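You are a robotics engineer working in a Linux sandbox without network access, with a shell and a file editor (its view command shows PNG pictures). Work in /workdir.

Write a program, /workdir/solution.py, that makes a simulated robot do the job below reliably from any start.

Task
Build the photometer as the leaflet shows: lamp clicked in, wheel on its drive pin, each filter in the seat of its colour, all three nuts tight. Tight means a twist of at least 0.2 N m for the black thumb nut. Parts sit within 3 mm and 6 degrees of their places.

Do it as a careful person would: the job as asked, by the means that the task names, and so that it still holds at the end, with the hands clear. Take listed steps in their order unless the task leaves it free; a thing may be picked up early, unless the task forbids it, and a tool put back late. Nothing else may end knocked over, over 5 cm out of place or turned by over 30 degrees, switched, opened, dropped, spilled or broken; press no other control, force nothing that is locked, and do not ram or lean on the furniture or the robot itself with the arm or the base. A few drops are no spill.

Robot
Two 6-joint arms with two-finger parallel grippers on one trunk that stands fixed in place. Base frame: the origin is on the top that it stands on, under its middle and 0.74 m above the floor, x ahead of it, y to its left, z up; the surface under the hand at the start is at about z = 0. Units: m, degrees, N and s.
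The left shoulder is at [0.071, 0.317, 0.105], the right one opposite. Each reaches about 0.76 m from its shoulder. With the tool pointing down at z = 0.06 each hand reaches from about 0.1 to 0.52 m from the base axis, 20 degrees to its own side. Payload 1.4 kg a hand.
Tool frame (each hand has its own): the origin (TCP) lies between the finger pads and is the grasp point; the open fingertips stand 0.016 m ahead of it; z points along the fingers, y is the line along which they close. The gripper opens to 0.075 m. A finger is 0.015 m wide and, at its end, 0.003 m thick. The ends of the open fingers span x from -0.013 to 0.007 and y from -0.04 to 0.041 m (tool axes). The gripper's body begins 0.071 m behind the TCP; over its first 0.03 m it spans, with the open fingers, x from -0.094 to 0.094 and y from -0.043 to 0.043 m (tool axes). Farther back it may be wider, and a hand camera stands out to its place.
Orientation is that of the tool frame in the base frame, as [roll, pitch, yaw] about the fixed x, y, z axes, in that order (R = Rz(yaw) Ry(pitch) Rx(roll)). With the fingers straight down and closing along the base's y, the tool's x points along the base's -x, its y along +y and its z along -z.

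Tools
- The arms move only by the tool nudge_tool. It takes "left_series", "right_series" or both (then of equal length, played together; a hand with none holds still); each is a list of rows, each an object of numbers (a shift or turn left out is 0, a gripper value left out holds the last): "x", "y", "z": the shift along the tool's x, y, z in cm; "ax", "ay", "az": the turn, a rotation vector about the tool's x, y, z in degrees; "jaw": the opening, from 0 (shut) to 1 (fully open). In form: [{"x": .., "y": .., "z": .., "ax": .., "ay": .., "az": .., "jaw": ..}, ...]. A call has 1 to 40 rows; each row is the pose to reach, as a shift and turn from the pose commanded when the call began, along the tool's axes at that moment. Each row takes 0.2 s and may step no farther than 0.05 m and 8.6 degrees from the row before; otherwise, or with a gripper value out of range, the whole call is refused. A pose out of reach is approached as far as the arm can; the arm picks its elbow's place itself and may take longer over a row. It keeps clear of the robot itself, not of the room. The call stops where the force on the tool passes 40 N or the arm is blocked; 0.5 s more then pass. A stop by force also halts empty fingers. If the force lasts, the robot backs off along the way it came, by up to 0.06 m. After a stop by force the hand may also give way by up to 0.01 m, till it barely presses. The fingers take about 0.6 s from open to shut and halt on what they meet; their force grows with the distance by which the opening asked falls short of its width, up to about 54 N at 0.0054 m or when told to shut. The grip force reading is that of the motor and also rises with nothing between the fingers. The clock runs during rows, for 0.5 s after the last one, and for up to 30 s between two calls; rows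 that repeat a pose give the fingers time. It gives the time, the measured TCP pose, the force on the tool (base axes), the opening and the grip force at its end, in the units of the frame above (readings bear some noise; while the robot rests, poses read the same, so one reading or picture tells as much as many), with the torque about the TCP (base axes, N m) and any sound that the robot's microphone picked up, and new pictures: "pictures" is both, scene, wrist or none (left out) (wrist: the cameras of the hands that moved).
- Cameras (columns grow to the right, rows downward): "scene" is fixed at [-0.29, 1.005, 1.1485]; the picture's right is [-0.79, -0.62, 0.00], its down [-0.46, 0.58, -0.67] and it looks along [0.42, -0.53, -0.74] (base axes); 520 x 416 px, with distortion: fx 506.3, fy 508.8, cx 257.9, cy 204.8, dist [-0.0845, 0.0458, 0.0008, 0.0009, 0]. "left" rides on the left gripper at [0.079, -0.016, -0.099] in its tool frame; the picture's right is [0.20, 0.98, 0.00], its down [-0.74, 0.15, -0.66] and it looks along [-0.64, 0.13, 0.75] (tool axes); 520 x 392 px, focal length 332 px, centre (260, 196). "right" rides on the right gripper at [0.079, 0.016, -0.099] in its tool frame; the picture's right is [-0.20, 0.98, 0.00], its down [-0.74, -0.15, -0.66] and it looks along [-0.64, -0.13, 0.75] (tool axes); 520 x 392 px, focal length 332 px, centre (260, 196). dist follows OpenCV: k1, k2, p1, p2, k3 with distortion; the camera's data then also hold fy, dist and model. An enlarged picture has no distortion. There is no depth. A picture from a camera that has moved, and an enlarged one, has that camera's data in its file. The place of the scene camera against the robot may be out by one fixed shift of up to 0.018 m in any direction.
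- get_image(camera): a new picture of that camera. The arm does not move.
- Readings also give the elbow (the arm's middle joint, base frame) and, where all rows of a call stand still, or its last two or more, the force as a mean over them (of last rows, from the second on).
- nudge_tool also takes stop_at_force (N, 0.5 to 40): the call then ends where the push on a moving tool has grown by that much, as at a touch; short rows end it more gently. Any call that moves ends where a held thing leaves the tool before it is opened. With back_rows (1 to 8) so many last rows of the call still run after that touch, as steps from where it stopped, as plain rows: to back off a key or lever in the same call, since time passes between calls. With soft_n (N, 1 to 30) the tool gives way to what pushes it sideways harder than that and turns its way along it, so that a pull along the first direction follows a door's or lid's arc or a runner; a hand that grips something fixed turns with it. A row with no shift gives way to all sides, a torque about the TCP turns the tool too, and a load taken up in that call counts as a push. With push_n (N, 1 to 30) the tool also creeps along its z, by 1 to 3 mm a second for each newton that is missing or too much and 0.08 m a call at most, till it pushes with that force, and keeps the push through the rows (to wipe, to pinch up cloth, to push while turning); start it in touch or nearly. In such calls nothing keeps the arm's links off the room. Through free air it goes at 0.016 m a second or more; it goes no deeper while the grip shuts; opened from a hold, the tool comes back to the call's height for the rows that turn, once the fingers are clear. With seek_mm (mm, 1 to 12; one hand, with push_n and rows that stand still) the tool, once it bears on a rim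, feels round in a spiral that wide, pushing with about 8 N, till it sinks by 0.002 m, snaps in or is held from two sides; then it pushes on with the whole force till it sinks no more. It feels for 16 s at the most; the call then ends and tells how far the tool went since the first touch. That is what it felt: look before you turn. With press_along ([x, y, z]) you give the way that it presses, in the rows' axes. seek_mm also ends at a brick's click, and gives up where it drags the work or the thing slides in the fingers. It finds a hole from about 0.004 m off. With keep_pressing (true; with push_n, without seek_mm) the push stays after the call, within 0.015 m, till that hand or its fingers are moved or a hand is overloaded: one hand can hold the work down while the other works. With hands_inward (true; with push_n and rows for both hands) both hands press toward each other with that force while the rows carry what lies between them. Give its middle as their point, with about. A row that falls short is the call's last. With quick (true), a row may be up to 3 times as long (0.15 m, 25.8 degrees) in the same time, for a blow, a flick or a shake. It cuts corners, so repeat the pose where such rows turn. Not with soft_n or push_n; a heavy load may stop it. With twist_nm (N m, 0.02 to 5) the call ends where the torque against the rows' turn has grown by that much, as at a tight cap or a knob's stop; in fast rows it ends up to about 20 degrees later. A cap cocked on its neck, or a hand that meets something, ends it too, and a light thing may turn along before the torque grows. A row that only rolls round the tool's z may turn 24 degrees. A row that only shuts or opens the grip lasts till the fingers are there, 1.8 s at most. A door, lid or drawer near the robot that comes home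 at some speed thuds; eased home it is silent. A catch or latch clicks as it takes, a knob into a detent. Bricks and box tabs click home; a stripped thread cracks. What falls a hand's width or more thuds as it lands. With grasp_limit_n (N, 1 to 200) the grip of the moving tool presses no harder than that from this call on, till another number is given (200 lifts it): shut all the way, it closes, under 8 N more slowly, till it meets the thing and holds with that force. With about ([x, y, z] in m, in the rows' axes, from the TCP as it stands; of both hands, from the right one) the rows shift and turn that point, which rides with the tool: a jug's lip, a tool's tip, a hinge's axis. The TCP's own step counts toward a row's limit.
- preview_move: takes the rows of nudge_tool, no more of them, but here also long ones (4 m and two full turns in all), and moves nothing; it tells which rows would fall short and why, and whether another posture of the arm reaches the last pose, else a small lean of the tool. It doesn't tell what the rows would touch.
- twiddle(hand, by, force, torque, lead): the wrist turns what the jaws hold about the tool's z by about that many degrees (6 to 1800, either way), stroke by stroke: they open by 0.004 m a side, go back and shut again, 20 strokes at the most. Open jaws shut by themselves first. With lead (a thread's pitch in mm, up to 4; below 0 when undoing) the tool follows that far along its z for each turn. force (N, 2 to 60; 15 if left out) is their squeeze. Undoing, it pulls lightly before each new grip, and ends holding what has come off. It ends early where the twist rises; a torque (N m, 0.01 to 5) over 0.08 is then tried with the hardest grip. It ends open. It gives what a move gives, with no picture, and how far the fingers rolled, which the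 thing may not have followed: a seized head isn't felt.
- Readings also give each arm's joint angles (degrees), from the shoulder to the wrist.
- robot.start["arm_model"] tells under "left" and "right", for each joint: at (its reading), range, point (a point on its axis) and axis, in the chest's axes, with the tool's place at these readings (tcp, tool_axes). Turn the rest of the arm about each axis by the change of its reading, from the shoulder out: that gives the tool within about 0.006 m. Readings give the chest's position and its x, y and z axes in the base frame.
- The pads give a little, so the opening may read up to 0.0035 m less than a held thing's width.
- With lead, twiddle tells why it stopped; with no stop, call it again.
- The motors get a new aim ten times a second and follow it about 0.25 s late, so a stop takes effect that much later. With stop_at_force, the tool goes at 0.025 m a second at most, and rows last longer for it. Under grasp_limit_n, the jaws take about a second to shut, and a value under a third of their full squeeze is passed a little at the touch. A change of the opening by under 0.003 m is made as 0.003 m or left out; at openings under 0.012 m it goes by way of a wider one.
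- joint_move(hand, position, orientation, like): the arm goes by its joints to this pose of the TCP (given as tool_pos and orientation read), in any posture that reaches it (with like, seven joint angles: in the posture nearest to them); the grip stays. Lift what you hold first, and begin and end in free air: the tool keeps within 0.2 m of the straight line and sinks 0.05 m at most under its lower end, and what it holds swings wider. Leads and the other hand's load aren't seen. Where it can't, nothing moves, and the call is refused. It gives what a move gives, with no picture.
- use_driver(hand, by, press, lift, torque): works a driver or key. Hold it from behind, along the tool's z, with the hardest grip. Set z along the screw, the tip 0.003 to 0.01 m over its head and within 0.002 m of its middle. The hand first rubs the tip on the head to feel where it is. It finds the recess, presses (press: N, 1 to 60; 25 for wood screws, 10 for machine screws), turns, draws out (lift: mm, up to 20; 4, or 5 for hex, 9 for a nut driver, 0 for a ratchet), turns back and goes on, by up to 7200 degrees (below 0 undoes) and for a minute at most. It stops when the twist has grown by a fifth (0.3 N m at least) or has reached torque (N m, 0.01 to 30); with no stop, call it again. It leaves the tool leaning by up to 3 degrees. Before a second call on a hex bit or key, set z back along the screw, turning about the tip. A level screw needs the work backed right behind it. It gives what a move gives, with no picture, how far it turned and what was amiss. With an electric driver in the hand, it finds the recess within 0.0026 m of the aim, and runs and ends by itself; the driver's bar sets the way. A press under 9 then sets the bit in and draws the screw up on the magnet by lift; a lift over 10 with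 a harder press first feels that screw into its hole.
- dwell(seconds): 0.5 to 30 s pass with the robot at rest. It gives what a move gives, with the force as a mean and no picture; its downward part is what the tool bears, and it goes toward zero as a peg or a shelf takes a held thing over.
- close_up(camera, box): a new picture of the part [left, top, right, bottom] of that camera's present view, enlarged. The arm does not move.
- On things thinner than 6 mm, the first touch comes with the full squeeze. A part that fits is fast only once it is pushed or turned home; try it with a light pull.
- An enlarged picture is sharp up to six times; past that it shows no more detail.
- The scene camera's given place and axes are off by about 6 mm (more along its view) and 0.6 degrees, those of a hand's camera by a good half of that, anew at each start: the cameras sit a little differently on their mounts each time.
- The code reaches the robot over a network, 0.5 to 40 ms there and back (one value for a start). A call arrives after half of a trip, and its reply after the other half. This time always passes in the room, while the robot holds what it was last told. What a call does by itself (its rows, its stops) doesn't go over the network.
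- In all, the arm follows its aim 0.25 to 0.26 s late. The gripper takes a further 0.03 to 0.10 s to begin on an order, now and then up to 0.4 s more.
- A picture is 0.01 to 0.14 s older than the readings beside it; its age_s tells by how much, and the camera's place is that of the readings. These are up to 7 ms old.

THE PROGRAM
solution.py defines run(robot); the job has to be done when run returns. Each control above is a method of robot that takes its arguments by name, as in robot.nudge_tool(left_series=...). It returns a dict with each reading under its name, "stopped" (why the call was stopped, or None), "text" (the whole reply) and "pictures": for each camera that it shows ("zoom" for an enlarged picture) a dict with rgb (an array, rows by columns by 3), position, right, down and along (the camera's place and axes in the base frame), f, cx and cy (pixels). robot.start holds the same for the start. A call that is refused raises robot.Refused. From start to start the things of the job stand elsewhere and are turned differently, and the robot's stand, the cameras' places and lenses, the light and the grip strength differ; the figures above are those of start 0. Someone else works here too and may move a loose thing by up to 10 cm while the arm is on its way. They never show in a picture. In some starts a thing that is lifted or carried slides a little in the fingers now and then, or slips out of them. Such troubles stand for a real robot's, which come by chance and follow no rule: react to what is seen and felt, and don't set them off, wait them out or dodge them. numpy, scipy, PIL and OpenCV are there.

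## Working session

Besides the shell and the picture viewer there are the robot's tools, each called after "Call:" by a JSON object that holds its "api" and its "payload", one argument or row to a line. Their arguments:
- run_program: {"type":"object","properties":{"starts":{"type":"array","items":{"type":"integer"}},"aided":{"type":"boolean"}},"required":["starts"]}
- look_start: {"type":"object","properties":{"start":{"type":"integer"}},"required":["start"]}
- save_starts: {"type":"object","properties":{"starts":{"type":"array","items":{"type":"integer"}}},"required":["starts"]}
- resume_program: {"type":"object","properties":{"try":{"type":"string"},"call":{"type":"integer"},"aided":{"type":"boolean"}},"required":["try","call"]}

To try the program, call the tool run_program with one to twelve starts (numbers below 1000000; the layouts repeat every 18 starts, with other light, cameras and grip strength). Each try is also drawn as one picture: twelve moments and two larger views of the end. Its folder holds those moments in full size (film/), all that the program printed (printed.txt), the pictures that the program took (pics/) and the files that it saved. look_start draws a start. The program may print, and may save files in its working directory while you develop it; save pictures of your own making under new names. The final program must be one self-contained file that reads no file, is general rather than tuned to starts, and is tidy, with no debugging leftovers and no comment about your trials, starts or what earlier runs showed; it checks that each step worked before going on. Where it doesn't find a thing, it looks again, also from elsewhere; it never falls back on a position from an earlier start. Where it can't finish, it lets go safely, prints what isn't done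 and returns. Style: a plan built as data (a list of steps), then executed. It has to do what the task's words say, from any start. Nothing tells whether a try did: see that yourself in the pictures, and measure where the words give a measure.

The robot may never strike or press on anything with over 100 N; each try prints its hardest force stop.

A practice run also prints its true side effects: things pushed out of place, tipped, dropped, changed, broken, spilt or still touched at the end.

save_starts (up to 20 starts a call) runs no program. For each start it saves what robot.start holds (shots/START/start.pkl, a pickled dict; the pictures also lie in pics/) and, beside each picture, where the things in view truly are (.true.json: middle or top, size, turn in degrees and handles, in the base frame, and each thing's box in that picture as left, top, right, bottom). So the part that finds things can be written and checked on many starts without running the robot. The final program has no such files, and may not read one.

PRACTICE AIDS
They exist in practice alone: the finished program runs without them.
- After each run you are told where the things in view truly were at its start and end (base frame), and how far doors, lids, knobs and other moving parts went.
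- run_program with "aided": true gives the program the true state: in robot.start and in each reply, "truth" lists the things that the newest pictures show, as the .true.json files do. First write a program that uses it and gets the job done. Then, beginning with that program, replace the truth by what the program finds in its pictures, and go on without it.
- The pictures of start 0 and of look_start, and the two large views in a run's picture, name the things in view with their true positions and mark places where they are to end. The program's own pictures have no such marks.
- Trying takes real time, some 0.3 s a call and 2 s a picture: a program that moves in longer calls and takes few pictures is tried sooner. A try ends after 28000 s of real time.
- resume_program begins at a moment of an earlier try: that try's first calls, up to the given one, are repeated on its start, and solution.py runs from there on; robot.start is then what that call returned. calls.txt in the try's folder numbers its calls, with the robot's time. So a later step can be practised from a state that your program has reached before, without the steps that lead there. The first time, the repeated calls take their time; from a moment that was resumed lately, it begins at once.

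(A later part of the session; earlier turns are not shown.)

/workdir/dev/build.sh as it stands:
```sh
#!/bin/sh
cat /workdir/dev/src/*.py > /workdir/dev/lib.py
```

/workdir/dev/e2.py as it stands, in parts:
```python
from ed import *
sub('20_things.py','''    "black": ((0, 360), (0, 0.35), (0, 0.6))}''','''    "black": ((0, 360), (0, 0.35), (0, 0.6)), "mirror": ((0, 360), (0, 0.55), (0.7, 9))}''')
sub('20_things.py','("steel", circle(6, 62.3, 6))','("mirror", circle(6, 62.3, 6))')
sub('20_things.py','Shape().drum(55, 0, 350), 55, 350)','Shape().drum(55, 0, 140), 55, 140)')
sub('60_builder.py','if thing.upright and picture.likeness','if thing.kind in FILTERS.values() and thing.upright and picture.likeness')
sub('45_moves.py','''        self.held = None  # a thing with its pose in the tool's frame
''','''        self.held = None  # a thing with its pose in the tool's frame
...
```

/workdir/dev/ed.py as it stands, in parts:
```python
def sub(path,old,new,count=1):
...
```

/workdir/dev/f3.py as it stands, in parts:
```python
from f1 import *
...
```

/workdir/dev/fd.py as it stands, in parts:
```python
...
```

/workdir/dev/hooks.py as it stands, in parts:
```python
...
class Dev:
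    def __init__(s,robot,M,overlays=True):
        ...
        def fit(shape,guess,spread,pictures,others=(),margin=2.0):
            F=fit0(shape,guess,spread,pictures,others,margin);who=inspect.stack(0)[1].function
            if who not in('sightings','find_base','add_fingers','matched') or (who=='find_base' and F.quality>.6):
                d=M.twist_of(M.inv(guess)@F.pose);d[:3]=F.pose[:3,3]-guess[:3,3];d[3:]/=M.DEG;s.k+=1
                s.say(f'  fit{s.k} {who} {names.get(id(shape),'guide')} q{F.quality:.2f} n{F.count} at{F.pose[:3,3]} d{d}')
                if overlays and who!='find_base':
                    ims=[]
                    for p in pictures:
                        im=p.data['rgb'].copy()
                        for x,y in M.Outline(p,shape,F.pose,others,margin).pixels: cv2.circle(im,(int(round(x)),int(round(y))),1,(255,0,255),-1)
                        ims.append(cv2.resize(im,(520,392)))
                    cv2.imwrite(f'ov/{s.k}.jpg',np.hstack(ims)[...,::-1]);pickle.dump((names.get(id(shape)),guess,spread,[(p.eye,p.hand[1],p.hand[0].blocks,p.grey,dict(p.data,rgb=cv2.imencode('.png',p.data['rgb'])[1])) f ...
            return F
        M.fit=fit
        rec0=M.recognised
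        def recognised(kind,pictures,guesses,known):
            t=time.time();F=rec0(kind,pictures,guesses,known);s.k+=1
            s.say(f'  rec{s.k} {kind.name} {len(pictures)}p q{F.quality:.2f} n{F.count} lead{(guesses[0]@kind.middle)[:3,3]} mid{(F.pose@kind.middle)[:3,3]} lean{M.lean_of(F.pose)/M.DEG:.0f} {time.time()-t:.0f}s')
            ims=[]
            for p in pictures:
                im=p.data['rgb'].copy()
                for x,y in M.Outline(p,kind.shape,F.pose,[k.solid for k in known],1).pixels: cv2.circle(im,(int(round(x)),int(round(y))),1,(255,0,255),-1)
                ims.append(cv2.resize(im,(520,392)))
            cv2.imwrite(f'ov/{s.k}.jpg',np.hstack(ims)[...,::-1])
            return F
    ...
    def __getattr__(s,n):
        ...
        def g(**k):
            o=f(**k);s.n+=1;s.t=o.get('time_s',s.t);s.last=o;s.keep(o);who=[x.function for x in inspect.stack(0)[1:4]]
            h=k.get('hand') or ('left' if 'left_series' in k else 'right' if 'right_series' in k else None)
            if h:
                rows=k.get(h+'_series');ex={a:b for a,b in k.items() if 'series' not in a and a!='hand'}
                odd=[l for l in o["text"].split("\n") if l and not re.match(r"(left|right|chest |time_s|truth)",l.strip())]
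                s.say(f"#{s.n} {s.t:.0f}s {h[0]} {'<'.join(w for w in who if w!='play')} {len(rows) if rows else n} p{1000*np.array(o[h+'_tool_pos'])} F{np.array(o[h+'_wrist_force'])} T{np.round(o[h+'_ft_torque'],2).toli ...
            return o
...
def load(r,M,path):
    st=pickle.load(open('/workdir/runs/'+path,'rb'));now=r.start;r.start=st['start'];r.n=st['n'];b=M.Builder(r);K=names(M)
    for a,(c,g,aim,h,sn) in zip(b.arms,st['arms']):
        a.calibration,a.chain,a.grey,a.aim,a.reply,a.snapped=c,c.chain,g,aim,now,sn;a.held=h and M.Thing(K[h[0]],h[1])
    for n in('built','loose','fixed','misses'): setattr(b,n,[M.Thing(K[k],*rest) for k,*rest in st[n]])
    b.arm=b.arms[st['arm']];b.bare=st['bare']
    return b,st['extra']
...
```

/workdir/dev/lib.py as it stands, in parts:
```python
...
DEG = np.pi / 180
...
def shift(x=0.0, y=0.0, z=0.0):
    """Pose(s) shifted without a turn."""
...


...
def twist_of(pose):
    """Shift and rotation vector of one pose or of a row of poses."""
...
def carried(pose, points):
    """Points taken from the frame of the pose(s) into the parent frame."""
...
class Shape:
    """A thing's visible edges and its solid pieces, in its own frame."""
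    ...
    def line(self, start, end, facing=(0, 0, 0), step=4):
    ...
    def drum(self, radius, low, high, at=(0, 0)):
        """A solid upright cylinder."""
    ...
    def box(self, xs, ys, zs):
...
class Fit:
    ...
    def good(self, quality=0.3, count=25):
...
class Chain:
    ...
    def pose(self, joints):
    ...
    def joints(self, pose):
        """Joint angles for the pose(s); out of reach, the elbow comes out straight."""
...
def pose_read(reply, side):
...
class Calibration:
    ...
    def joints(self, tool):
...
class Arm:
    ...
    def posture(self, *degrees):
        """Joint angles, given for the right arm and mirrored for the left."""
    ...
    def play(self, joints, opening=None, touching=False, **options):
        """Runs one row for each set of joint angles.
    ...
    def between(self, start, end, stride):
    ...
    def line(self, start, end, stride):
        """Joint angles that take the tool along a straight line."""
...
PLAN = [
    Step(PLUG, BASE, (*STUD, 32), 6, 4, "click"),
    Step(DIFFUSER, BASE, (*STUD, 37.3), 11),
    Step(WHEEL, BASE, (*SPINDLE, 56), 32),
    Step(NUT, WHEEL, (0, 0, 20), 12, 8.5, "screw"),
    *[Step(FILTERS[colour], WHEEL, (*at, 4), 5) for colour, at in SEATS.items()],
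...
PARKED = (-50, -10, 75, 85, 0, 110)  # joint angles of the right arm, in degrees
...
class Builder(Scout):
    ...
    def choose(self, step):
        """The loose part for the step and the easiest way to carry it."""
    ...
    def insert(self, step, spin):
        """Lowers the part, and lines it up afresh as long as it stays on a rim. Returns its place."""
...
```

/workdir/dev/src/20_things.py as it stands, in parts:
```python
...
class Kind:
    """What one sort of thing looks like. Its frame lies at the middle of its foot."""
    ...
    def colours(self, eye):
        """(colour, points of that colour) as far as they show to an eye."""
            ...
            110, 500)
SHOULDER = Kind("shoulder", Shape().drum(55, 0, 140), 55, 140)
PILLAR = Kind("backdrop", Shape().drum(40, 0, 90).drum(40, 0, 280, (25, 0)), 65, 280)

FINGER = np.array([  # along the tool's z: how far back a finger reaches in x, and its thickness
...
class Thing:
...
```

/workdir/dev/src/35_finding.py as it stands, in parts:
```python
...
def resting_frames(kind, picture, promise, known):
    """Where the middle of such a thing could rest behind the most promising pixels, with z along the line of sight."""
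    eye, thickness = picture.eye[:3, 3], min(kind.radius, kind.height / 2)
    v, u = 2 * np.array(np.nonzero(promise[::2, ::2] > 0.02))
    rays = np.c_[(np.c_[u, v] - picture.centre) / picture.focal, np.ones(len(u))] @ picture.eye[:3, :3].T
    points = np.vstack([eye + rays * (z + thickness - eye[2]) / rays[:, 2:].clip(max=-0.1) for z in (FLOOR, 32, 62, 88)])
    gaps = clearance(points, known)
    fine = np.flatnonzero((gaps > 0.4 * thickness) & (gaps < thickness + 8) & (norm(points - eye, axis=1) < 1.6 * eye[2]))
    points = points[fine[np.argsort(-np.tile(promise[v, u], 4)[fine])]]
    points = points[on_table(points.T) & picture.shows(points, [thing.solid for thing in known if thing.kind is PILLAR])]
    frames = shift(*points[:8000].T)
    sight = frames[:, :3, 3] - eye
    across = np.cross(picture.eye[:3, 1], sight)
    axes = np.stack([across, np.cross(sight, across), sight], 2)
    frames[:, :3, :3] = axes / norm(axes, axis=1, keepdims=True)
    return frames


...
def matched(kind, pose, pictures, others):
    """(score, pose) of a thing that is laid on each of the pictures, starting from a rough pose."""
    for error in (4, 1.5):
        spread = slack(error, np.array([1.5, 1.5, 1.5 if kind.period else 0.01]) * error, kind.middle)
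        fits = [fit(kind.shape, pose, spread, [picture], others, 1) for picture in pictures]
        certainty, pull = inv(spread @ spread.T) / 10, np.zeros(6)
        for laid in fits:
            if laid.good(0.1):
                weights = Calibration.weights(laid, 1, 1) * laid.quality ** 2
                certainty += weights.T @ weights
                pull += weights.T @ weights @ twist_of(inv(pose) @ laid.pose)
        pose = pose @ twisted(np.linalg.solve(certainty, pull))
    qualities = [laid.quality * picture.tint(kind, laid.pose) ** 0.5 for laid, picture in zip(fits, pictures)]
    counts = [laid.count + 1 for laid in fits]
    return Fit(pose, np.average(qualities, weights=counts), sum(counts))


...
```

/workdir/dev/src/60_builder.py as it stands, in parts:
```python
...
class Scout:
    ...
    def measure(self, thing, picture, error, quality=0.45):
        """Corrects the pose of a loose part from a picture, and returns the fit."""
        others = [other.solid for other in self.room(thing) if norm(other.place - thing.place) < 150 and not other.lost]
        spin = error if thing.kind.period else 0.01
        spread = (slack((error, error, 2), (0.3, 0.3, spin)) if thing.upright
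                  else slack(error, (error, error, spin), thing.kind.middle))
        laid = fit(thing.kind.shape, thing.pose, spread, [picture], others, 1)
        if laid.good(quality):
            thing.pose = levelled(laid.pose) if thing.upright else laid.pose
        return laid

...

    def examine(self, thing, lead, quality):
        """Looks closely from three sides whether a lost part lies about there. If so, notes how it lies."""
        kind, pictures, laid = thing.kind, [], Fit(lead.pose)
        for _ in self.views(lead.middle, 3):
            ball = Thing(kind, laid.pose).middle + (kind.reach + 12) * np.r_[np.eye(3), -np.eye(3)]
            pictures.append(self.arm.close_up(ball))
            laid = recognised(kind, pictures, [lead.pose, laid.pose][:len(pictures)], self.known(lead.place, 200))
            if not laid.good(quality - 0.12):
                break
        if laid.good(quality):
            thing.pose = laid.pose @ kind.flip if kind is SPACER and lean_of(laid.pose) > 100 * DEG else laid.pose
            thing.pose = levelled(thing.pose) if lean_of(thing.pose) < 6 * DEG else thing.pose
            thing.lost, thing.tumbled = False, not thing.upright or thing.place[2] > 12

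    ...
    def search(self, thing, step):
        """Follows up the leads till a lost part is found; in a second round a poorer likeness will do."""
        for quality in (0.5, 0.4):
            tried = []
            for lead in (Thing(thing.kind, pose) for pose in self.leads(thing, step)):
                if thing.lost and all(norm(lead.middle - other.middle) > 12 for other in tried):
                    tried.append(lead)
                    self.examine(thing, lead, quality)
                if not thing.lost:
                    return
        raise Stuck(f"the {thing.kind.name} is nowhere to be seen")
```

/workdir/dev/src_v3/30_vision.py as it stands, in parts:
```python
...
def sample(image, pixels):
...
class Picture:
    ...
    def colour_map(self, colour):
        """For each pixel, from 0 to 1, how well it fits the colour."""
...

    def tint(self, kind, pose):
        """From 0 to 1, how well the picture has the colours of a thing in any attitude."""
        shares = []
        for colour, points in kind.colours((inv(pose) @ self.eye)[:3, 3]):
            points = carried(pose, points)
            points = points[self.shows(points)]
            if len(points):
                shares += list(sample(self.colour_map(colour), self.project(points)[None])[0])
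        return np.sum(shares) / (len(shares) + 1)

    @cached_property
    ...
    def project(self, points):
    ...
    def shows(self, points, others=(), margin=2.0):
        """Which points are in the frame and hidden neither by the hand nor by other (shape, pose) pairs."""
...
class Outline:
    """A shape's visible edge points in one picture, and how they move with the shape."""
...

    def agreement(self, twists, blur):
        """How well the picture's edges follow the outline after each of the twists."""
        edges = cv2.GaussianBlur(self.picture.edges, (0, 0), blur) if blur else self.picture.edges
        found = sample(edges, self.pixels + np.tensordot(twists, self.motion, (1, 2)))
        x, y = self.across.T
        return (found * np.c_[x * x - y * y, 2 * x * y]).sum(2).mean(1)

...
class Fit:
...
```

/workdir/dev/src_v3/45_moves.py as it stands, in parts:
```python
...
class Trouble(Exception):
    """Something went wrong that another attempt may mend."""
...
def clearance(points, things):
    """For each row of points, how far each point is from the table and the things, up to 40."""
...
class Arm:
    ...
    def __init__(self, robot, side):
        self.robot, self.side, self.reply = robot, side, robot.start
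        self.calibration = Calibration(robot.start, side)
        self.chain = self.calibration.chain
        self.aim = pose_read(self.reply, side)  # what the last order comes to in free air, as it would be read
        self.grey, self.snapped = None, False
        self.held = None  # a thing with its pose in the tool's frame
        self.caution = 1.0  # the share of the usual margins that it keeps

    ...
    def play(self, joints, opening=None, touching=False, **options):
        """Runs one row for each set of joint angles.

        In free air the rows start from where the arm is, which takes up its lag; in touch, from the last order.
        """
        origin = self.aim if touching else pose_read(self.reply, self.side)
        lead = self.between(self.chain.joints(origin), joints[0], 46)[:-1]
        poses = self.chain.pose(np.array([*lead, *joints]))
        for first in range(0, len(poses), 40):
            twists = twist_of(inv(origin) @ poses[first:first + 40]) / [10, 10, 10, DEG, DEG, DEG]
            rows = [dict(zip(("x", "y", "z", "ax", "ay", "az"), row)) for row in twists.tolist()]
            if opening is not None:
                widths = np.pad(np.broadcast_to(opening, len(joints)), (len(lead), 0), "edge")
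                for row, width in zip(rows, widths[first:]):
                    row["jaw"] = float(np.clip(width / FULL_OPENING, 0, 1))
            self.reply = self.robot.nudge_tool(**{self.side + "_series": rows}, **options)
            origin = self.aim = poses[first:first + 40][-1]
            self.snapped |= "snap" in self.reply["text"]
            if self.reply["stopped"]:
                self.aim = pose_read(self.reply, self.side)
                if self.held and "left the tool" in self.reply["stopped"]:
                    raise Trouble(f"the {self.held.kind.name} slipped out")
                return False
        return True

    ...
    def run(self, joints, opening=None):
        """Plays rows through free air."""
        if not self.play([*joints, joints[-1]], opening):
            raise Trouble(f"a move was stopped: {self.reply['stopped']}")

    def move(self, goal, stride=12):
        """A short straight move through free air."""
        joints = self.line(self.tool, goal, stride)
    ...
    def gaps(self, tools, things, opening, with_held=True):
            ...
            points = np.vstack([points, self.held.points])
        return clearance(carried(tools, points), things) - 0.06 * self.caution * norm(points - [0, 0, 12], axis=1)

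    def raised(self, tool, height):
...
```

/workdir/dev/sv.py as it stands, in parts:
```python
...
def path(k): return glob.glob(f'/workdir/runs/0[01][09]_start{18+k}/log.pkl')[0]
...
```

View /workdir/v/a.png

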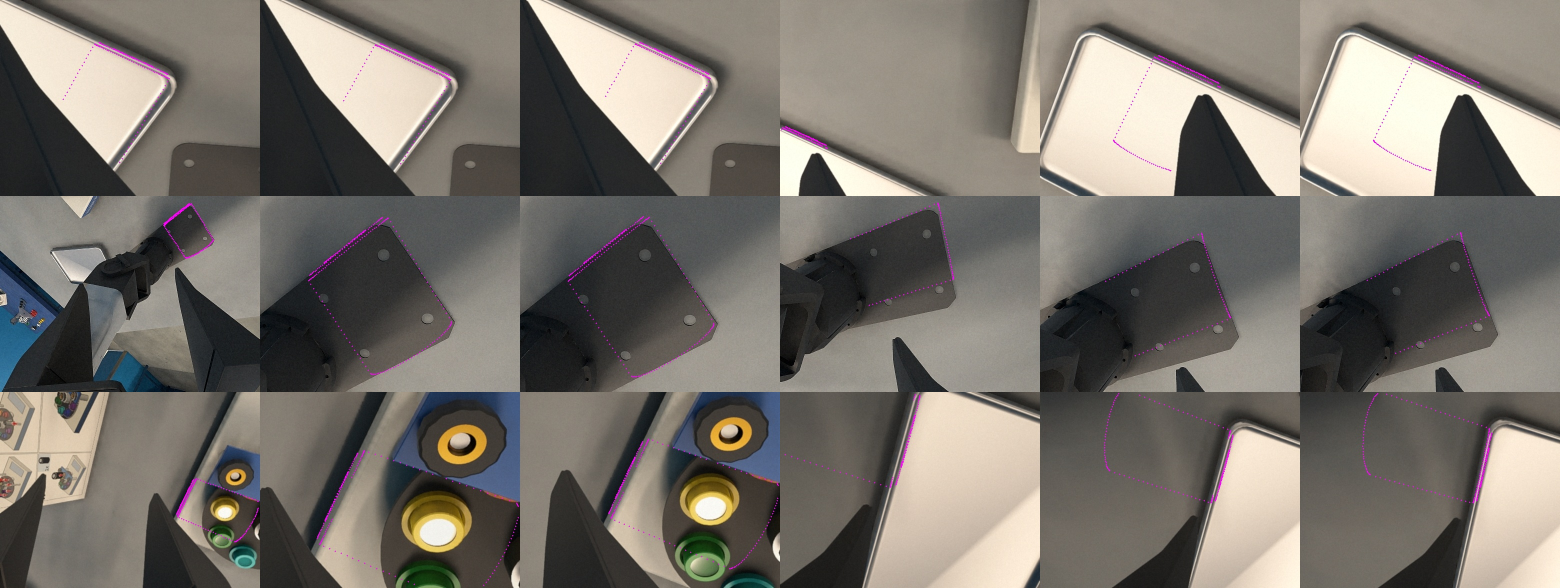

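```bash
cd /workdir/dev; sed -n '/^#90[0-9]/,/^#97[6]/p' ../runs/032_start60/log.txt | cut -c1-110 | grep "^#" | awk '{print $1,$3,$5,$6,$7,$8,$9}' | tail -32; cat > ../solution.py <<'EOF'
import sys; sys.path.insert(0,'/workdir/dev')
import lib as M,hooks,pickle
from lib import *
def run(robot):
    r=hooks.Dev(robot,M);b,_=hooks.load(r,M,'032_start60/ck/18_2.pkl');a=b.arms[0]
    print(a.joints/DEG)
    t,c=b.choose(PLAN[18]);g=t.pose@c.grip;print(a.calibration.joints(g)/DEG)
    def prev(a,J):
        tw=twist_of(inv(pose_read(a.reply,a.side))@a.chain.pose(np.array(J)))/[10,10,10,DEG,DEG,DEG]
        o=robot.preview_move(**{a.side+'_series':[dict(zip(("x","y","z","ax","ay","az"),row)) for row in tw.tolist()]});print(o.keys(),o['text'][:900])
    prev(a,a.line(a.tool,g,12))
    a.play(a.line(a.tool,g,12));print(a.reply['text'][:600])
    prev(a,a.between(a.joints,a.posture(*PARKED),45))
EOF
```

```text
#1204 l 20 p[141.5 436.7 134.1] F[1.5
#1205 l 20 p[141.5 436.6 134.1] F[0.9
#1206 l 20 p[141.5 436.6 134.1] F[2.3
#1207 l 23 p[141.5 436.6 134.1] F[1.
#1211 l 20 p[141.5 436.6 134.1] F[
#1212 l 20 p[141.5 436.6 134.1] F[0.3
#1214 l 20 p[141.5 436.6 134.1] F[0.6
#1215 l 20 p[141.5 436.6 134.1] F[
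#1216 l 20 p[141.5 436.6 134.1] F[
#1217 l 20 p[141.5 436.6 134.1] F[1.5
#1218 l 23 p[141.5 436.6 134.1] F[0.8
#1222 l 20 p[141.5 436.6 134.2] F[0.3
#1223 l 20 p[141.5 436.6 134.2] F[0.8
#1225 l 20 p[141.5 436.6 134.2] F[
#1226 l 20 p[141.5 436.6 134.2] F[
#1227 l 20 p[141.5 436.6 134.2] F[
#1228 l 20 p[141.5 436.6 134.2] F[
#1229 l 23 p[141.5 436.6 134.2] F[
#1233 l 20 p[141.5 436.6 134.2] F[0.5
#1234 l 20 p[141.5 436.6 134.2] F[
#1236 l 20 p[141.5 436.6 134.2] F[
#1237 l 20 p[141.5 436.6 134.2] F[0.4
#1238 l 20 p[141.5 436.6 134.2] F[0.6
#1239 l 20 p[141.5 436.5 134.2] F[0.1
#1240 l 23 p[141.5 436.5 134.2] F[
#1244 l 20 p[141.5 436.5 134.2] F[
#1245 l 20 p[141.5 436.5 134.2] F[
#1247 l 20 p[141.5 436.5 134.2] F[1.3
#1248 l 20 p[141.5 436.5 134.2] F[0.1
#1249 l 20 p[141.5 436.5 134.2] F[
#1250 l 20 p[141.5 436.5 134.2] F[
#1251 l 15 p[141.5 436.5 134.2] F[
```

Call:
{"api": "resume_program", "payload": {
  "try": "032_start60",
  "call": 1140
}}

```text
start 60: the program ran to its end; ended at 1740 s after 3 calls; force stops 0; side effects: none; picture: runs/033_start60/film.png
truly, at the start (base frame, m): white lamp diffuser middle [0.281, -0.053, 0.011], turned -118.0 degrees; filter wheel middle [0.449, 0.474, 0.01], turned -5.0 degrees; red colour filter middle [0.15, 0.489, 0.012], turned -117.0 degrees; orange colour filter middle [0.127, 0.558, 0.012], turned -117.0 degrees; yellow colour filter middle [0.196, 0.578, 0.012], turned -117.0 degrees; green colour filter middle [0.081, 0.469, 0.012], turned -117.0 degrees; teal colour filter middle [0.15, 0.602, 0.012], turned -117.0 degrees; blue colour filter middle [0.128, 0.445, 0.012], turned -117.0 degrees; purple colour filter middle [0.104, 0.513, 0.012], turned -117.0 degrees; white colour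 filter middle [0.173, 0.534, 0.012], turned -117.0 degrees; spacer tube middle [0.257, -0.097, 0.028], turned -118.0 degrees; spacer tube middle [0.233, -0.141, 0.028], turned -118.0 degrees; blue vial bridge middle [0.441, 0.105, 0.012], turned -176.0 degrees; brown standard vial middle [0.082, 0.147, 0.027], turned 159.0 degrees; black sensor hood middle [0.364, 0.6, 0.031], turned -105.0 degrees; black thumb nut middle [0.235, -0.028, 0.012], turned -118.0 degrees
truly, at the end (base frame, m): filter wheel middle [0.285, 0.28, 0.066], turned -92.0 degrees; blue colour filter middle [0.252, 0.315, 0.068], turned 170.0 degrees; purple colour filter middle [0.236, 0.282, 0.068], turned -128.0 degrees; spacer tube middle [0.218, 0.232, 0.056], turned -29.0 degrees; blue vial bridge middle [0.286, 0.232, 0.092], turned 89.0 degrees; black sensor hood middle [0.302, -0.066, 0.033], turned -108.0 degrees; black thumb nut middle [0.285, 0.28, 0.084], turned -148.0 degrees; black thumb nut middle [0.219, 0.232, 0.096], turned -89.0 degrees; steel parts tray middle [0.139, 0.523, 0.006], turned -117.0 degrees; photometer base middle [0.285, 0.25, 0.05], turned -90.0 degrees; steel parts tray middle [0.246, -0.062, 0.006], turned -118.0 degrees
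[ 52.3  -9.6 112.8  83.7 -12.3 -22.5]
[ 86.5  -1.1 135.   75.6  42.  113.8]
dict_keys(['stopped', 'text', 'left hand would fall short', 'pictures']) left hand would fall short: row 1, 2, 3, 4, 5, 6, 7, 8, 9, 10, 11, 12, 13, 14, 15, 16, 17, 18, 19 (row 1: the arm would meet the other arm; short by 0.004 m and 6.0 degrees; another posture of the arm reaches the last pose)
time_s: 1739.7
left_tool_pos: [0.1419, 0.4374, 0.134]
left_orientation: [166.0, -1.8, -105.7]
left_wrist_force: [1.0, 0.9, 1.1]
left_ft_torque: [0.04, 0.0, 0.03]
left_opening: 0.0623
left_grasp_force: 0.0
left_joint angles: [-52.4, -9.6, 0.0, 112.9, 83.7, 102.3, 22.5]
left_elbow: [0.0448, 0.2809, 0.3649]
left hand out of reach, approached as far as the arm can: row 1 (row 1: the arm would meet the other arm; short by 0.005 m and 6.0 degrees)
right_tool_pos: [0.0918, 0.2133, 0.1847]
right_orientation: [-149.9, -7.7, -15.8]
right_wrist_force: [-0.2, 1.2, 0.4]
right_ft_torque: [-0.04, -0.03, -0.0
dict_keys(['stopped', 'text', 'left hand would fall short', 'pictures']) left hand would fall short: row 2, 3, 8, 9, 10, 11, 12, 13 (row 2: the arm would meet the other arm; short by 0.009 m and 4.0 degrees; no clear posture reaches the last pose from here)
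```

```bash
cd /workdir/dev; cat f1.py; python f3.py > f3_old.txt; cat f3_old.txt
```

```text
from fd import *
from multiprocessing import Pool
def known(e): return [Thing(K[n],p) for n,p in e['room']]
def tmid(e): return 1000*np.array(e['truth'][0]['centre'])
def distinct(G,kind,n):
    out=[]
    for s,p in G:
        m=(p@kind.middle)[:3,3]
        if all(norm(m[:2]-o[:2])>kind.reach for _,o,_ in out): out.append((s,m,p))
        if len(out)==n: break
    return out
def one(e):
    if not e['truth'] or tmid(e)[2]<0: return None
    kind=K[e['kind']];line=f"{e['i']:2d} {e['kind'][:10]:10s} {e['tilt']:3d}"
    for v in e['views']:
        p=pic(v[0]);t=time.time();G=distinct(glimpses(kind,p,known(e),5,np.pi),kind,8)
        ok=[norm(np.cross(m-tmid(e),(m-p.eye[:3,3])/norm(m-p.eye[:3,3])))<24 for s,m,_ in G]
        r=ok.index(True) if any(ok) else -1
        line+=f" | r{r:2d} {G[r][0] if r>=0 else 0:.2f} f{max([g[0] for g,o in zip(G,ok) if not o],default=0):.2f} {time.time()-t:.0f}s"
    return line
if __name__=='__main__':
    for l in Pool(2).imap(one,sorted([e for e in D if e['kind'].split()[0] not in('red','blue','teal','yellow')],key=lambda e:e['kind'])):
        if l: print(l)
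27 bridge     true   7 got   7 s0.88/11.1 flip 0.30/-2.5 dz4 7s
41 bridge     true   0 got   0 s0.92/13.7 flip 0.46/0.2 dz1 11s
54 bridge     true  24 got  25 s0.86/7.1 flip 0.51/1.5 dz0 7s
 4 diffuser   true 180 got 179 s0.92/11.4 flip 0.90/8.1 dz4 11s
18 diffuser   true  87 got  86 s0.72/5.0 flip 0.52/1.6 dz3 11s
46 diffuser   true 180 got 180 s0.90/10.6 flip 0.92/8.2 dz2 10s
 3 white filt true 180 got 180 s0.89/10.5 flip 0.72/5.0 dz2 13s
 7 red filter true 180 got 180 s0.84/9.2 flip 0.69/4.6 dz2 11s
10 teal filte true   0 got   0 s0.95/9.7 flip 0.76/7.5 dz2 9s
11 yellow fil true   0 got   0 s0.94/9.2 flip 0.70/5.8 dz1 12s
17 white filt true   0 got   1 s0.96/9.8 flip 0.74/7.0 dz3 10s
21 red filter true   0 got   0 s0.94/9.1 flip 0.67/5.2 dz-0 13s
22 blue filte true  90 got  90 s0.73/5.9 flip 0.61/3.4 dz3 13s
25 teal filte true   0 got   1 s0.89/8.0 flip 0.66/4.8 dz2 11s
26 yellow fil true   0 got   0 s0.91/8.8 flip 0.69/5.7 dz2 13s
31 white filt true   0 got   0 s0.93/9.1 flip 0.68/5.5 dz1 13s
35 red filter true 180 got 179 s0.85/8.6 flip 0.67/3.8 dz2 10s
36 blue filte true  90 got  90 s0.76/5.5 flip 0.56/2.3 dz3 13s
39 teal filte true   0 got   1 s0.96/9.4 flip 0.76/7.1 dz3 12s
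40 yellow fil true   0 got   1 s0.85/7.7 flip 0.68/5.5 dz1 13s
48 red filter true  90 got  90 s0.63/3.8 flip 0.59/2.6 dz2 10s
49 blue filte true  90 got  90 s0.70/4.7 flip 0.53/1.6 dz3 12s
52 teal filte true   0 got   0 s0.88/8.2 flip 0.64/4.5 dz1 12s
 0 hood       true  90 got  90 s0.87/11.2 flip 0.61/4.1 dz2 14s
14 hood       true  89 got  90 s0.82/10.5 flip 0.55/2.6 dz1 15s
28 hood       true  90 got  90 s0.79/8.9 flip 0.43/-0.4 dz-0 15s
43 hood       true  90 got  89 s0.64/4.9 flip 0.57/3.3 dz0 16s
 6 thumb nut  true 180 got 175 s0.54/1.7 flip 0.50/0.8 dz4 10s
 9 thumb nut  true  90 got  88 s0.68/4.6 flip 0.38/-1.4 dz1 12s
 5 lamp plug  true 180 got 180 s0.67/4.1 flip 0.53/1.3 dz2 8s
33 lamp plug  true   0 got   0 s0.82/6.5 flip 0.64/3.8 dz2 13s
 2 spacer     true  90 got  89 s0.79/6.6 flip 0.73/5.1 dz1 12s
 8 spacer     true 111 got 111 s0.82/7.1 flip 0.82/6.1 dz2 12s
16 spacer     true  90 got  76 s0.41/-0.7 flip 0.33/-1.8 dz4 12s
23 spacer     true  90 got  90 s0.71/4.2 flip 0.68/3.8 dz1 8s
30 spacer     true  90 got  90 s0.76/6.2 flip 0.75/5.9 dz0 12s
37 spacer     true  90 got  90 s0.82/7.9 flip 0.79/6.7 dz1 11s
45 spacer     true  90 got  91 s0.72/5.4 flip 0.69/4.4 dz3 12s
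50 spacer     true  90 got  90 s0.68/3.9 flip 0.62/2.9 dz1 11s
 1 vial       true   0 got   0 s0.72/5.2 flip 0.25/-4.8 dz1 13s
15 vial       true  88 got  87 s0.67/5.4 flip 0.29/-4.0 dz-0 15s
29 vial       true  88 got  87 s0.61/3.9 flip 0.35/-2.1 dz2 14s
44 vial       true  88 got  88 s0.65/4.8 flip 0.38/-1.6 dz4 12s
13 wheel      true   0 got   0 s0.93/26.2 flip 0.00/-0.0 dz2 22s
42 wheel      true   7 got   7 s0.89/23.1 flip 0.00/-0.0 dz3 16s
55 wheel      true   0 got   1 s0.90/23.5 flip 0.00/-0.0 dz3 14s
```

```bash
cd /workdir/dev; cat > e1.py <<'EOF'
from ed import *
sub('20_things.py','SHOULDER = Kind("shoulder", Shape().drum(55, 0, 140), 55, 140)\n','''SHOULDER = Kind("shoulder", Shape().drum(55, 0, 140), 55, 140)
OTHER_ARM = Kind("other arm", Shape().box((-200, 110), (-190, 190), (0, 600)), 280, 600)
''')
sub('45_moves.py','''        self.grey, self.snapped = None, False
''','''        self.neighbour = Thing(OTHER_ARM, shift(*self.chain.axis * (1, -1)))
        self.grey, self.snapped = None, False
''')
sub('45_moves.py','''        return clearance(carried(tools, points), things) - 0.06 * self.caution * norm(points - [0, 0, 12], axis=1)
''','''        return (clearance(carried(tools, points), [*things, self.neighbour])
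                - 0.06 * self.caution * norm(points - [0, 0, 12], axis=1))
''')
sub('45_moves.py','''            if self.reply["stopped"]:
                self.aim = pose_read(self.reply, self.side)
''','''            if self.reply["stopped"] or "out of reach" in self.reply["text"]:
                origin = self.aim = pose_read(self.reply, self.side)
            if self.reply["stopped"]:
''')
sub('45_moves.py','''            raise Trouble(f"a move was stopped: {self.reply['stopped']}")
''','''            raise Trouble(f"a move was stopped: {self.reply['stopped']}")
        if abs(self.joints - joints[-1]).max() > 12 * DEG:
            raise Trouble("a move fell short")
''')
sub('30_vision.py','''    def tint(self, kind, pose):
        """From 0 to 1, how well the picture has the colours of a thing in any attitude."""
        shares = []
        for colour, points in kind.colours((inv(pose) @ self.eye)[:3, 3]):
            points = carried(pose, points)
            points = points[self.shows(points)]
            if len(points):
                shares += list(sample(self.colour_map(colour), self.project(points)[None])[0])
        return np.sum(shares) / (len(shares) + 1)
''','''    def tint(self, kind, pose, others):
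        """From 0 to 1, how well the picture has the colours of a thing in any attitude."""
        shares, counts = [0.3], [1]
        for colour, points in kind.colours((inv(pose) @ self.eye)[:3, 3]):
            points = carried(pose, points)
            points = points[self.shows(points, others)]
            if len(points):
                shares.append(0.04 + 0.96 * sample(self.colour_map(colour), self.project(points)[None]).mean())
                counts.append(min(len(points), 8))
        return np.exp(np.average(np.log(shares), weights=counts))
''')
sub('30_vision.py','''    def agreement(self, twists, blur):''','''    def lengths(self):
        """How much of the outline each point stands for, where lines that fall together count once."""
        apart = norm(self.pixels[:, None] - self.pixels, axis=2) / self.scale
        return 1 / np.exp(-(apart / 1.5) ** 2).sum(1)

    def agreement(self, twists, blur, weights=None):''')
sub('30_vision.py','return (found * np.c_[x * x - y * y, 2 * x * y]).sum(2).mean(1)','return np.average((found * np.c_[x * x - y * y, 2 * x * y]).sum(2), 1, weights)')
between('35_finding.py','    qualities = [laid.quality * picture.tint','def recognised','''    total, length = 0, 1
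    for laid, picture in zip(fits, pictures):
        if laid.count:
            outline = Outline(picture, kind.shape, laid.pose, others, 1)
            lengths, tint = outline.lengths(), picture.tint(kind, laid.pose, others)
            total += outline.agreement(np.zeros((1, 6)), 0, lengths)[0] * tint ** 0.5 * lengths.sum()
            length += lengths.sum()
    return Fit(pose, total / length, length)


''')
sub('35_finding.py','''    gaps = clearance(points, known)
    fine = np.flatnonzero((gaps > 0.4 * thickness) & (gaps < thickness + 8) & (norm(points - eye, axis=1) < 1.6 * eye[2]))
''','''    resting = clearance(points, [thing for thing in known if thing.kind.height < 120]) < thickness + 8
    fine = np.flatnonzero(resting & (clearance(points, known) > 0.4 * thickness) & (norm(points - eye, axis=1) < 1.6 * eye[2]))
''')
sub('60_builder.py','''    def examine(self''','''    def in_reach(self, point):
        return 120 < min(norm(point[:2] - arm.chain.axis) for arm in self.arms) < 600

    def examine(self''')
sub('60_builder.py','if thing.lost and all(norm(lead.middle','if thing.lost and self.in_reach(lead.middle) and all(norm(lead.middle')
EOF
python e1.py; sh build.sh; python f3.py > f3_new.txt; paste <(cut -c1-62 f3_old.txt) <(cut -c23- f3_new.txt)
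python - <<'EOF'
s=open('hooks.py').read()
s=s.replace("""            cv2.imwrite(f'ov/{s.k}.jpg',np.hstack(ims)[...,::-1])
            return F""","""            cv2.imwrite(f'ov/{s.k}.jpg',np.hstack(ims)[...,::-1])
            pickle.dump((kind.name,[(p.eye,p.hand[1],p.hand[0].blocks,p.grey,dict(p.data,rgb=cv2.imencode('.png',p.data['rgb'])[1])) for p in pictures],guesses,[(k.kind.name,k.pose) for k in known]),open(f'ov/{s.k}.rec','wb'))
            return F""")
s=s.replace('if l and not re.match(r"(left|right|chest |time_s|truth)",l.strip())]','if l and ("of reach" in l or not re.match(r"(left|right|chest |time_s|truth)",l.strip()))]')
s=s.replace("a.calibration,a.chain,a.grey","a.calibration,a.chain,a.grey")
open('hooks.py','w').write(s)
EOF
```

```text
27 bridge     true   7 got   7 s0.88/11.1 flip 0.30/-2.5 dz4 7	 got   7 s0.86/7.9 flip 0.24/-2.2 dz4 9s
41 bridge     true   0 got   0 s0.92/13.7 flip 0.46/0.2 dz1 11	 got   0 s0.90/9.8 flip 0.39/-0.8 dz1 12s
54 bridge     true  24 got  25 s0.86/7.1 flip 0.51/1.5 dz0 7s	 got  25 s0.81/4.8 flip 0.36/-1.1 dz0 7s
 4 diffuser   true 180 got 179 s0.92/11.4 flip 0.90/8.1 dz4 11	 got 179 s0.87/5.9 flip 0.88/4.9 dz4 13s
18 diffuser   true  87 got  86 s0.72/5.0 flip 0.52/1.6 dz3 11s	 got  86 s0.75/3.3 flip 0.57/1.4 dz3 12s
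46 diffuser   true 180 got 180 s0.90/10.6 flip 0.92/8.2 dz2 10	 got 180 s0.84/5.3 flip 0.90/5.0 dz2 13s
 3 white filt true 180 got 180 s0.89/10.5 flip 0.72/5.0 dz2 13	 got 180 s0.84/4.9 flip 0.67/2.7 dz2 15s
 7 red filter true 180 got 180 s0.84/9.2 flip 0.69/4.6 dz2 11s	 got 180 s0.81/4.4 flip 0.66/2.5 dz2 14s
10 teal filte true   0 got   0 s0.95/9.7 flip 0.76/7.5 dz2 9s	 got   0 s0.93/5.7 flip 0.73/3.3 dz2 10s
11 yellow fil true   0 got   0 s0.94/9.2 flip 0.70/5.8 dz1 12s	 got   0 s0.92/5.6 flip 0.65/2.5 dz1 14s
17 white filt true   0 got   1 s0.96/9.8 flip 0.74/7.0 dz3 10s	 got   1 s0.94/5.9 flip 0.68/2.8 dz3 11s
21 red filter true   0 got   0 s0.94/9.1 flip 0.67/5.2 dz-0 13	 got   0 s0.92/5.6 flip 0.62/2.1 dz-0 15s
22 blue filte true  90 got  90 s0.73/5.9 flip 0.61/3.4 dz3 13s	 got  90 s0.76/3.0 flip 0.68/2.2 dz3 15s
25 teal filte true   0 got   1 s0.89/8.0 flip 0.66/4.8 dz2 11s	 got   1 s0.87/4.9 flip 0.61/1.9 dz2 13s
26 yellow fil true   0 got   0 s0.91/8.8 flip 0.69/5.7 dz2 13s	 got   0 s0.89/5.4 flip 0.65/2.5 dz2 14s
31 white filt true   0 got   0 s0.93/9.1 flip 0.68/5.5 dz1 13s	 got   0 s0.91/5.5 flip 0.63/2.2 dz1 14s
35 red filter true 180 got 179 s0.85/8.6 flip 0.67/3.8 dz2 10s	 got 179 s0.83/4.3 flip 0.63/2.0 dz2 11s
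36 blue filte true  90 got  90 s0.76/5.5 flip 0.56/2.3 dz3 13s	 got  90 s0.78/3.1 flip 0.58/1.3 dz3 12s
39 teal filte true   0 got   1 s0.96/9.4 flip 0.76/7.1 dz3 12s	 got   1 s0.94/5.7 flip 0.72/3.2 dz3 12s
40 yellow fil true   0 got   1 s0.85/7.7 flip 0.68/5.5 dz1 13s	 got   1 s0.82/4.5 flip 0.63/2.3 dz1 14s
48 red filter true  90 got  90 s0.63/3.8 flip 0.59/2.6 dz2 10s	 got  90 s0.63/1.9 flip 0.57/1.3 dz2 11s
49 blue filte true  90 got  90 s0.70/4.7 flip 0.53/1.6 dz3 12s	 got  90 s0.72/2.7 flip 0.58/1.2 dz3 14s
52 teal filte true   0 got   0 s0.88/8.2 flip 0.64/4.5 dz1 12s	 got   0 s0.87/5.0 flip 0.58/1.6 dz1 14s
 0 hood       true  90 got  90 s0.87/11.2 flip 0.61/4.1 dz2 14	 got  90 s0.90/7.4 flip 0.59/2.2 dz2 15s
14 hood       true  89 got  90 s0.82/10.5 flip 0.55/2.6 dz1 15	 got  90 s0.83/6.8 flip 0.55/1.7 dz1 17s
28 hood       true  90 got  90 s0.79/8.9 flip 0.43/-0.4 dz-0 1	 got  90 s0.79/5.8 flip 0.53/1.3 dz-0 16s
43 hood       true  90 got  89 s0.64/4.9 flip 0.57/3.3 dz0 16s	 got  89 s0.65/3.4 flip 0.63/2.9 dz0 17s
 6 thumb nut  true 180 got 175 s0.54/1.7 flip 0.50/0.8 dz4 10s	 got 179 s0.53/0.9 flip 0.50/0.5 dz4 10s
 9 thumb nut  true  90 got  88 s0.68/4.6 flip 0.38/-1.4 dz1 12	 got  88 s0.70/2.5 flip 0.37/-0.8 dz1 12s
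 5 lamp plug  true 180 got 180 s0.67/4.1 flip 0.53/1.3 dz2 8s	 got 180 s0.68/2.5 flip 0.42/-0.4 dz2 9s
33 lamp plug  true   0 got   0 s0.82/6.5 flip 0.64/3.8 dz2 13s	 got   0 s0.81/4.0 flip 0.58/1.5 dz2 12s
 2 spacer     true  90 got  89 s0.79/6.6 flip 0.73/5.1 dz1 12s	 got  89 s0.82/4.4 flip 0.70/3.0 dz1 11s
 8 spacer     true 111 got 111 s0.82/7.1 flip 0.82/6.1 dz2 12s	 got  69 s0.81/4.3 flip 0.80/4.2 dz3 12s
16 spacer     true  90 got  76 s0.41/-0.7 flip 0.33/-1.8 dz4 1	 got  90 s0.64/2.2 flip 0.46/0.1 dz0 11s
23 spacer     true  90 got  90 s0.71/4.2 flip 0.68/3.8 dz1 8s	 got  90 s0.69/2.4 flip 0.64/2.0 dz1 7s
30 spacer     true  90 got  90 s0.76/6.2 flip 0.75/5.9 dz0 12s	 got  90 s0.82/4.5 flip 0.75/3.7 dz0 11s
37 spacer     true  90 got  90 s0.82/7.9 flip 0.79/6.7 dz1 11s	 got  90 s0.81/4.7 flip 0.73/3.6 dz1 11s
45 spacer     true  90 got  91 s0.72/5.4 flip 0.69/4.4 dz3 12s	 got  89 s0.74/3.5 flip 0.67/2.7 dz3 12s
50 spacer     true  90 got  90 s0.68/3.9 flip 0.62/2.9 dz1 11s	 got  90 s0.68/2.3 flip 0.60/1.5 dz1 11s
 1 vial       true   0 got   0 s0.72/5.2 flip 0.25/-4.8 dz1 13	 got   0 s0.66/2.7 flip 0.27/-2.2 dz0 13s
15 vial       true  88 got  87 s0.67/5.4 flip 0.29/-4.0 dz-0 1	 got  87 s0.74/4.4 flip 0.26/-2.7 dz-0 14s
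29 vial       true  88 got  87 s0.61/3.9 flip 0.35/-2.1 dz2 14	 got  88 s0.71/3.9 flip 0.31/-1.9 dz-0 13s
44 vial       true  88 got  88 s0.65/4.8 flip 0.38/-1.6 dz4 12	 got  88 s0.69/3.6 flip 0.31/-1.9 dz4 13s
13 wheel      true   0 got   0 s0.93/26.2 flip 0.00/-0.0 dz2 2	 got   1 s0.94/18.4 flip 0.00/-0.0 dz2 21s
42 wheel      true   7 got   7 s0.89/23.1 flip 0.00/-0.0 dz3 1	 got   7 s0.90/15.4 flip 0.00/-0.0 dz3 17s
55 wheel      true   0 got   1 s0.90/23.5 flip 0.00/-0.0 dz3 1	 got   1 s0.91/16.4 flip 0.00/-0.0 dz3 14s
```

```bash
cd /workdir/dev; cat t18.py | head -60
```

```text
import sys
from t10 import *
class R: pass
def fake_play(self,joints,opening=None,touching=False,**o):
    T=self.chain.pose(np.array(joints));self.path=self.calibration.tool(np.array(joints));self.lim=joint_room(np.array(joints)).min()/DEG;T=T[-1]
    self.reply=dict(self.reply,**{self.side+'_tool_pos':T[:3,3]/1000,self.side+'_orientation':Rotation.from_matrix(T[:3,:3]).as_euler('xyz',degrees=True)},stopped=None)
    if opening is not None: self.reply[self.side+'_opening']=np.ravel(opening)[-1]/1000
    return True
Arm.play=fake_play
for k in map(int,sys.argv[1:]):
    st,S,base,things=scene(k);r=R();r.start=st;b=Builder(r);t=time.time()
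    for h in('left','right'):
        P=[s['pic'] for s in S if s['h']==h];g=table_grey(P)
        for p in P:p.grey=g
    loose=[Thing(kk,levelled(T)) for kk,T in things];pl=[l for l in loose if l.kind is PLUG][0];sp=[l for l in loose if l.kind is SPACER];df=[l for l in loose if l.kind is DIFFUSER][0]
    u=min(((s.place-df.place) for s in sp),key=norm)
    b.loose=[l for l in loose if l.kind is not NUT]+[Thing(NUT,shift(*(pl.place+u*i))) for i in(1,2,3)]
    b.built=[Thing(BASE,base)];b.bare=bare_table([s['pic'] for s in S]);bd=backdrop(b.bare,b.loose);b.fixed+=bd;line=f'{k:2} wall{len(bd)}:{min([x.place[0]-45 for x in bd]):.0f}'
    for a in b.arms: a.play([a.posture(*PARKED)])
    for step in PLAN:
      line+=f' {step.kind.name[:3]}'
      try:
        for tr in range(3):
            th,c=b.choose(step);b.take_turn(c.arm);a=c.arm;line+=f":{a.side[0]}{np.arcsin(c.grip[2,0])/-DEG:.0f}"
            a.travel(a.raised(th.pose@c.grip,60),b.room(),step.kind.grip[0]+16)
            a.play([a.calibration.joints(th.pose@c.grip)],step.kind.grip[0]-1.5);a.held=Thing(step.kind,inv(c.grip));b.loose.remove(th)
            if c.spin is None:
                p=b.resting_place(step);a.convey(shift(z=12)@p,b.room());line+=f'@{p[0,3]:.0f},{p[1,3]:.0f}';a.held=None;b.loose.append(Thing(step.kind,levelled(p)));a.play([a.raised(a.tool,50)])
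            else:
                T=b.target(step)@turn(2,c.spin);a.convey(shift(z=step.travel+GAP)@T,b.room());P=a.path@a.held.pose
                line+=f'z{np.median(P[:,2,3]):.0f}'+(f'L{lean_of(P).max()/DEG:.0f}' if lean_of(P).max()>5*DEG else '');a.held=None;b.built.append(Thing(step.kind,T));a.play([a.raised(T@c.grip,step.kind.height-step.kind.grip[1]+8)],40);break
      except (Trouble,Stuck) as e:
        line+=f'!!{e}';b.arm.held=None;b.built.append(Thing(step.kind,b.target(step)));b.arm.play([b.arm.posture(*PARKED)])
    print(line,f'{time.time()-t:.0f}s',flush=True)
```

```bash
cd /workdir/dev; python - <<'EOF'
from ed import *
sub('60_builder.py','if not laid.good(quality - 0.12):','if not laid.good(quality - 0.12, 12):')
sub('60_builder.py','        if laid.good(quality):\n            thing.pose = laid.pose @ kind.flip','        if laid.good(quality):\n            thing.pose = laid.pose @ kind.flip')
EOF
sh build.sh; (python t18.py 18 19 20 21 22 23 24 25 26 > a.txt 2>&1 &  python t18.py 27 28 29 30 31 32 33 34 35 > b.txt 2>&1; wait); cat a.txt b.txt
```

```text
Traceback (most recent call last):
  File "/workdir/dev/t18.py", line 11, in <module>
    st,S,base,things=scene(k);r=R();r.start=st;b=Builder(r);t=time.time()
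                     ~~~~~^^^
  File "/workdir/dev/t10.py", line 6, in scene
    st,S,T=load(k);base,err=CAL[k];C={h:Calibration(st,h) for h in err}
           ~~~~^^^
  File "/workdir/dev/sv.py", line 5, in load
    L=pickle.load(open(path(k),'rb'));S=[];last=L[0][2];T={}
                       ~~~~^^^
  File "/workdir/dev/sv.py", line 3, in path
    def path(k): return glob.glob(f'/workdir/runs/0[01][09]_start{18+k}/log.pkl')[0]
                        ~~~~~~~~~~~~~~~~~~~~~~~~~~~~~~~~~~~~~~~~~~~~~~~~~~~~~~~~~^^^
IndexError: list index out of range
Traceback (most recent call last):
  File "/workdir/dev/t18.py", line 11, in <module>
    st,S,base,things=scene(k);r=R();r.start=st;b=Builder(r);t=time.time()
                     ~~~~~^^^
  File "/workdir/dev/t10.py", line 6, in scene
    st,S,T=load(k);base,err=CAL[k];C={h:Calibration(st,h) for h in err}
           ~~~~^^^
  File "/workdir/dev/sv.py", line 5, in load
    L=pickle.load(open(path(k),'rb'));S=[];last=L[0][2];T={}
                       ~~~~^^^
  File "/workdir/dev/sv.py", line 3, in path
    def path(k): return glob.glob(f'/workdir/runs/0[01][09]_start{18+k}/log.pkl')[0]
                        ~~~~~~~~~~~~~~~~~~~~~~~~~~~~~~~~~~~~~~~~~~~~~~~~~~~~~~~~~^^^
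IndexError: list index out of range
```

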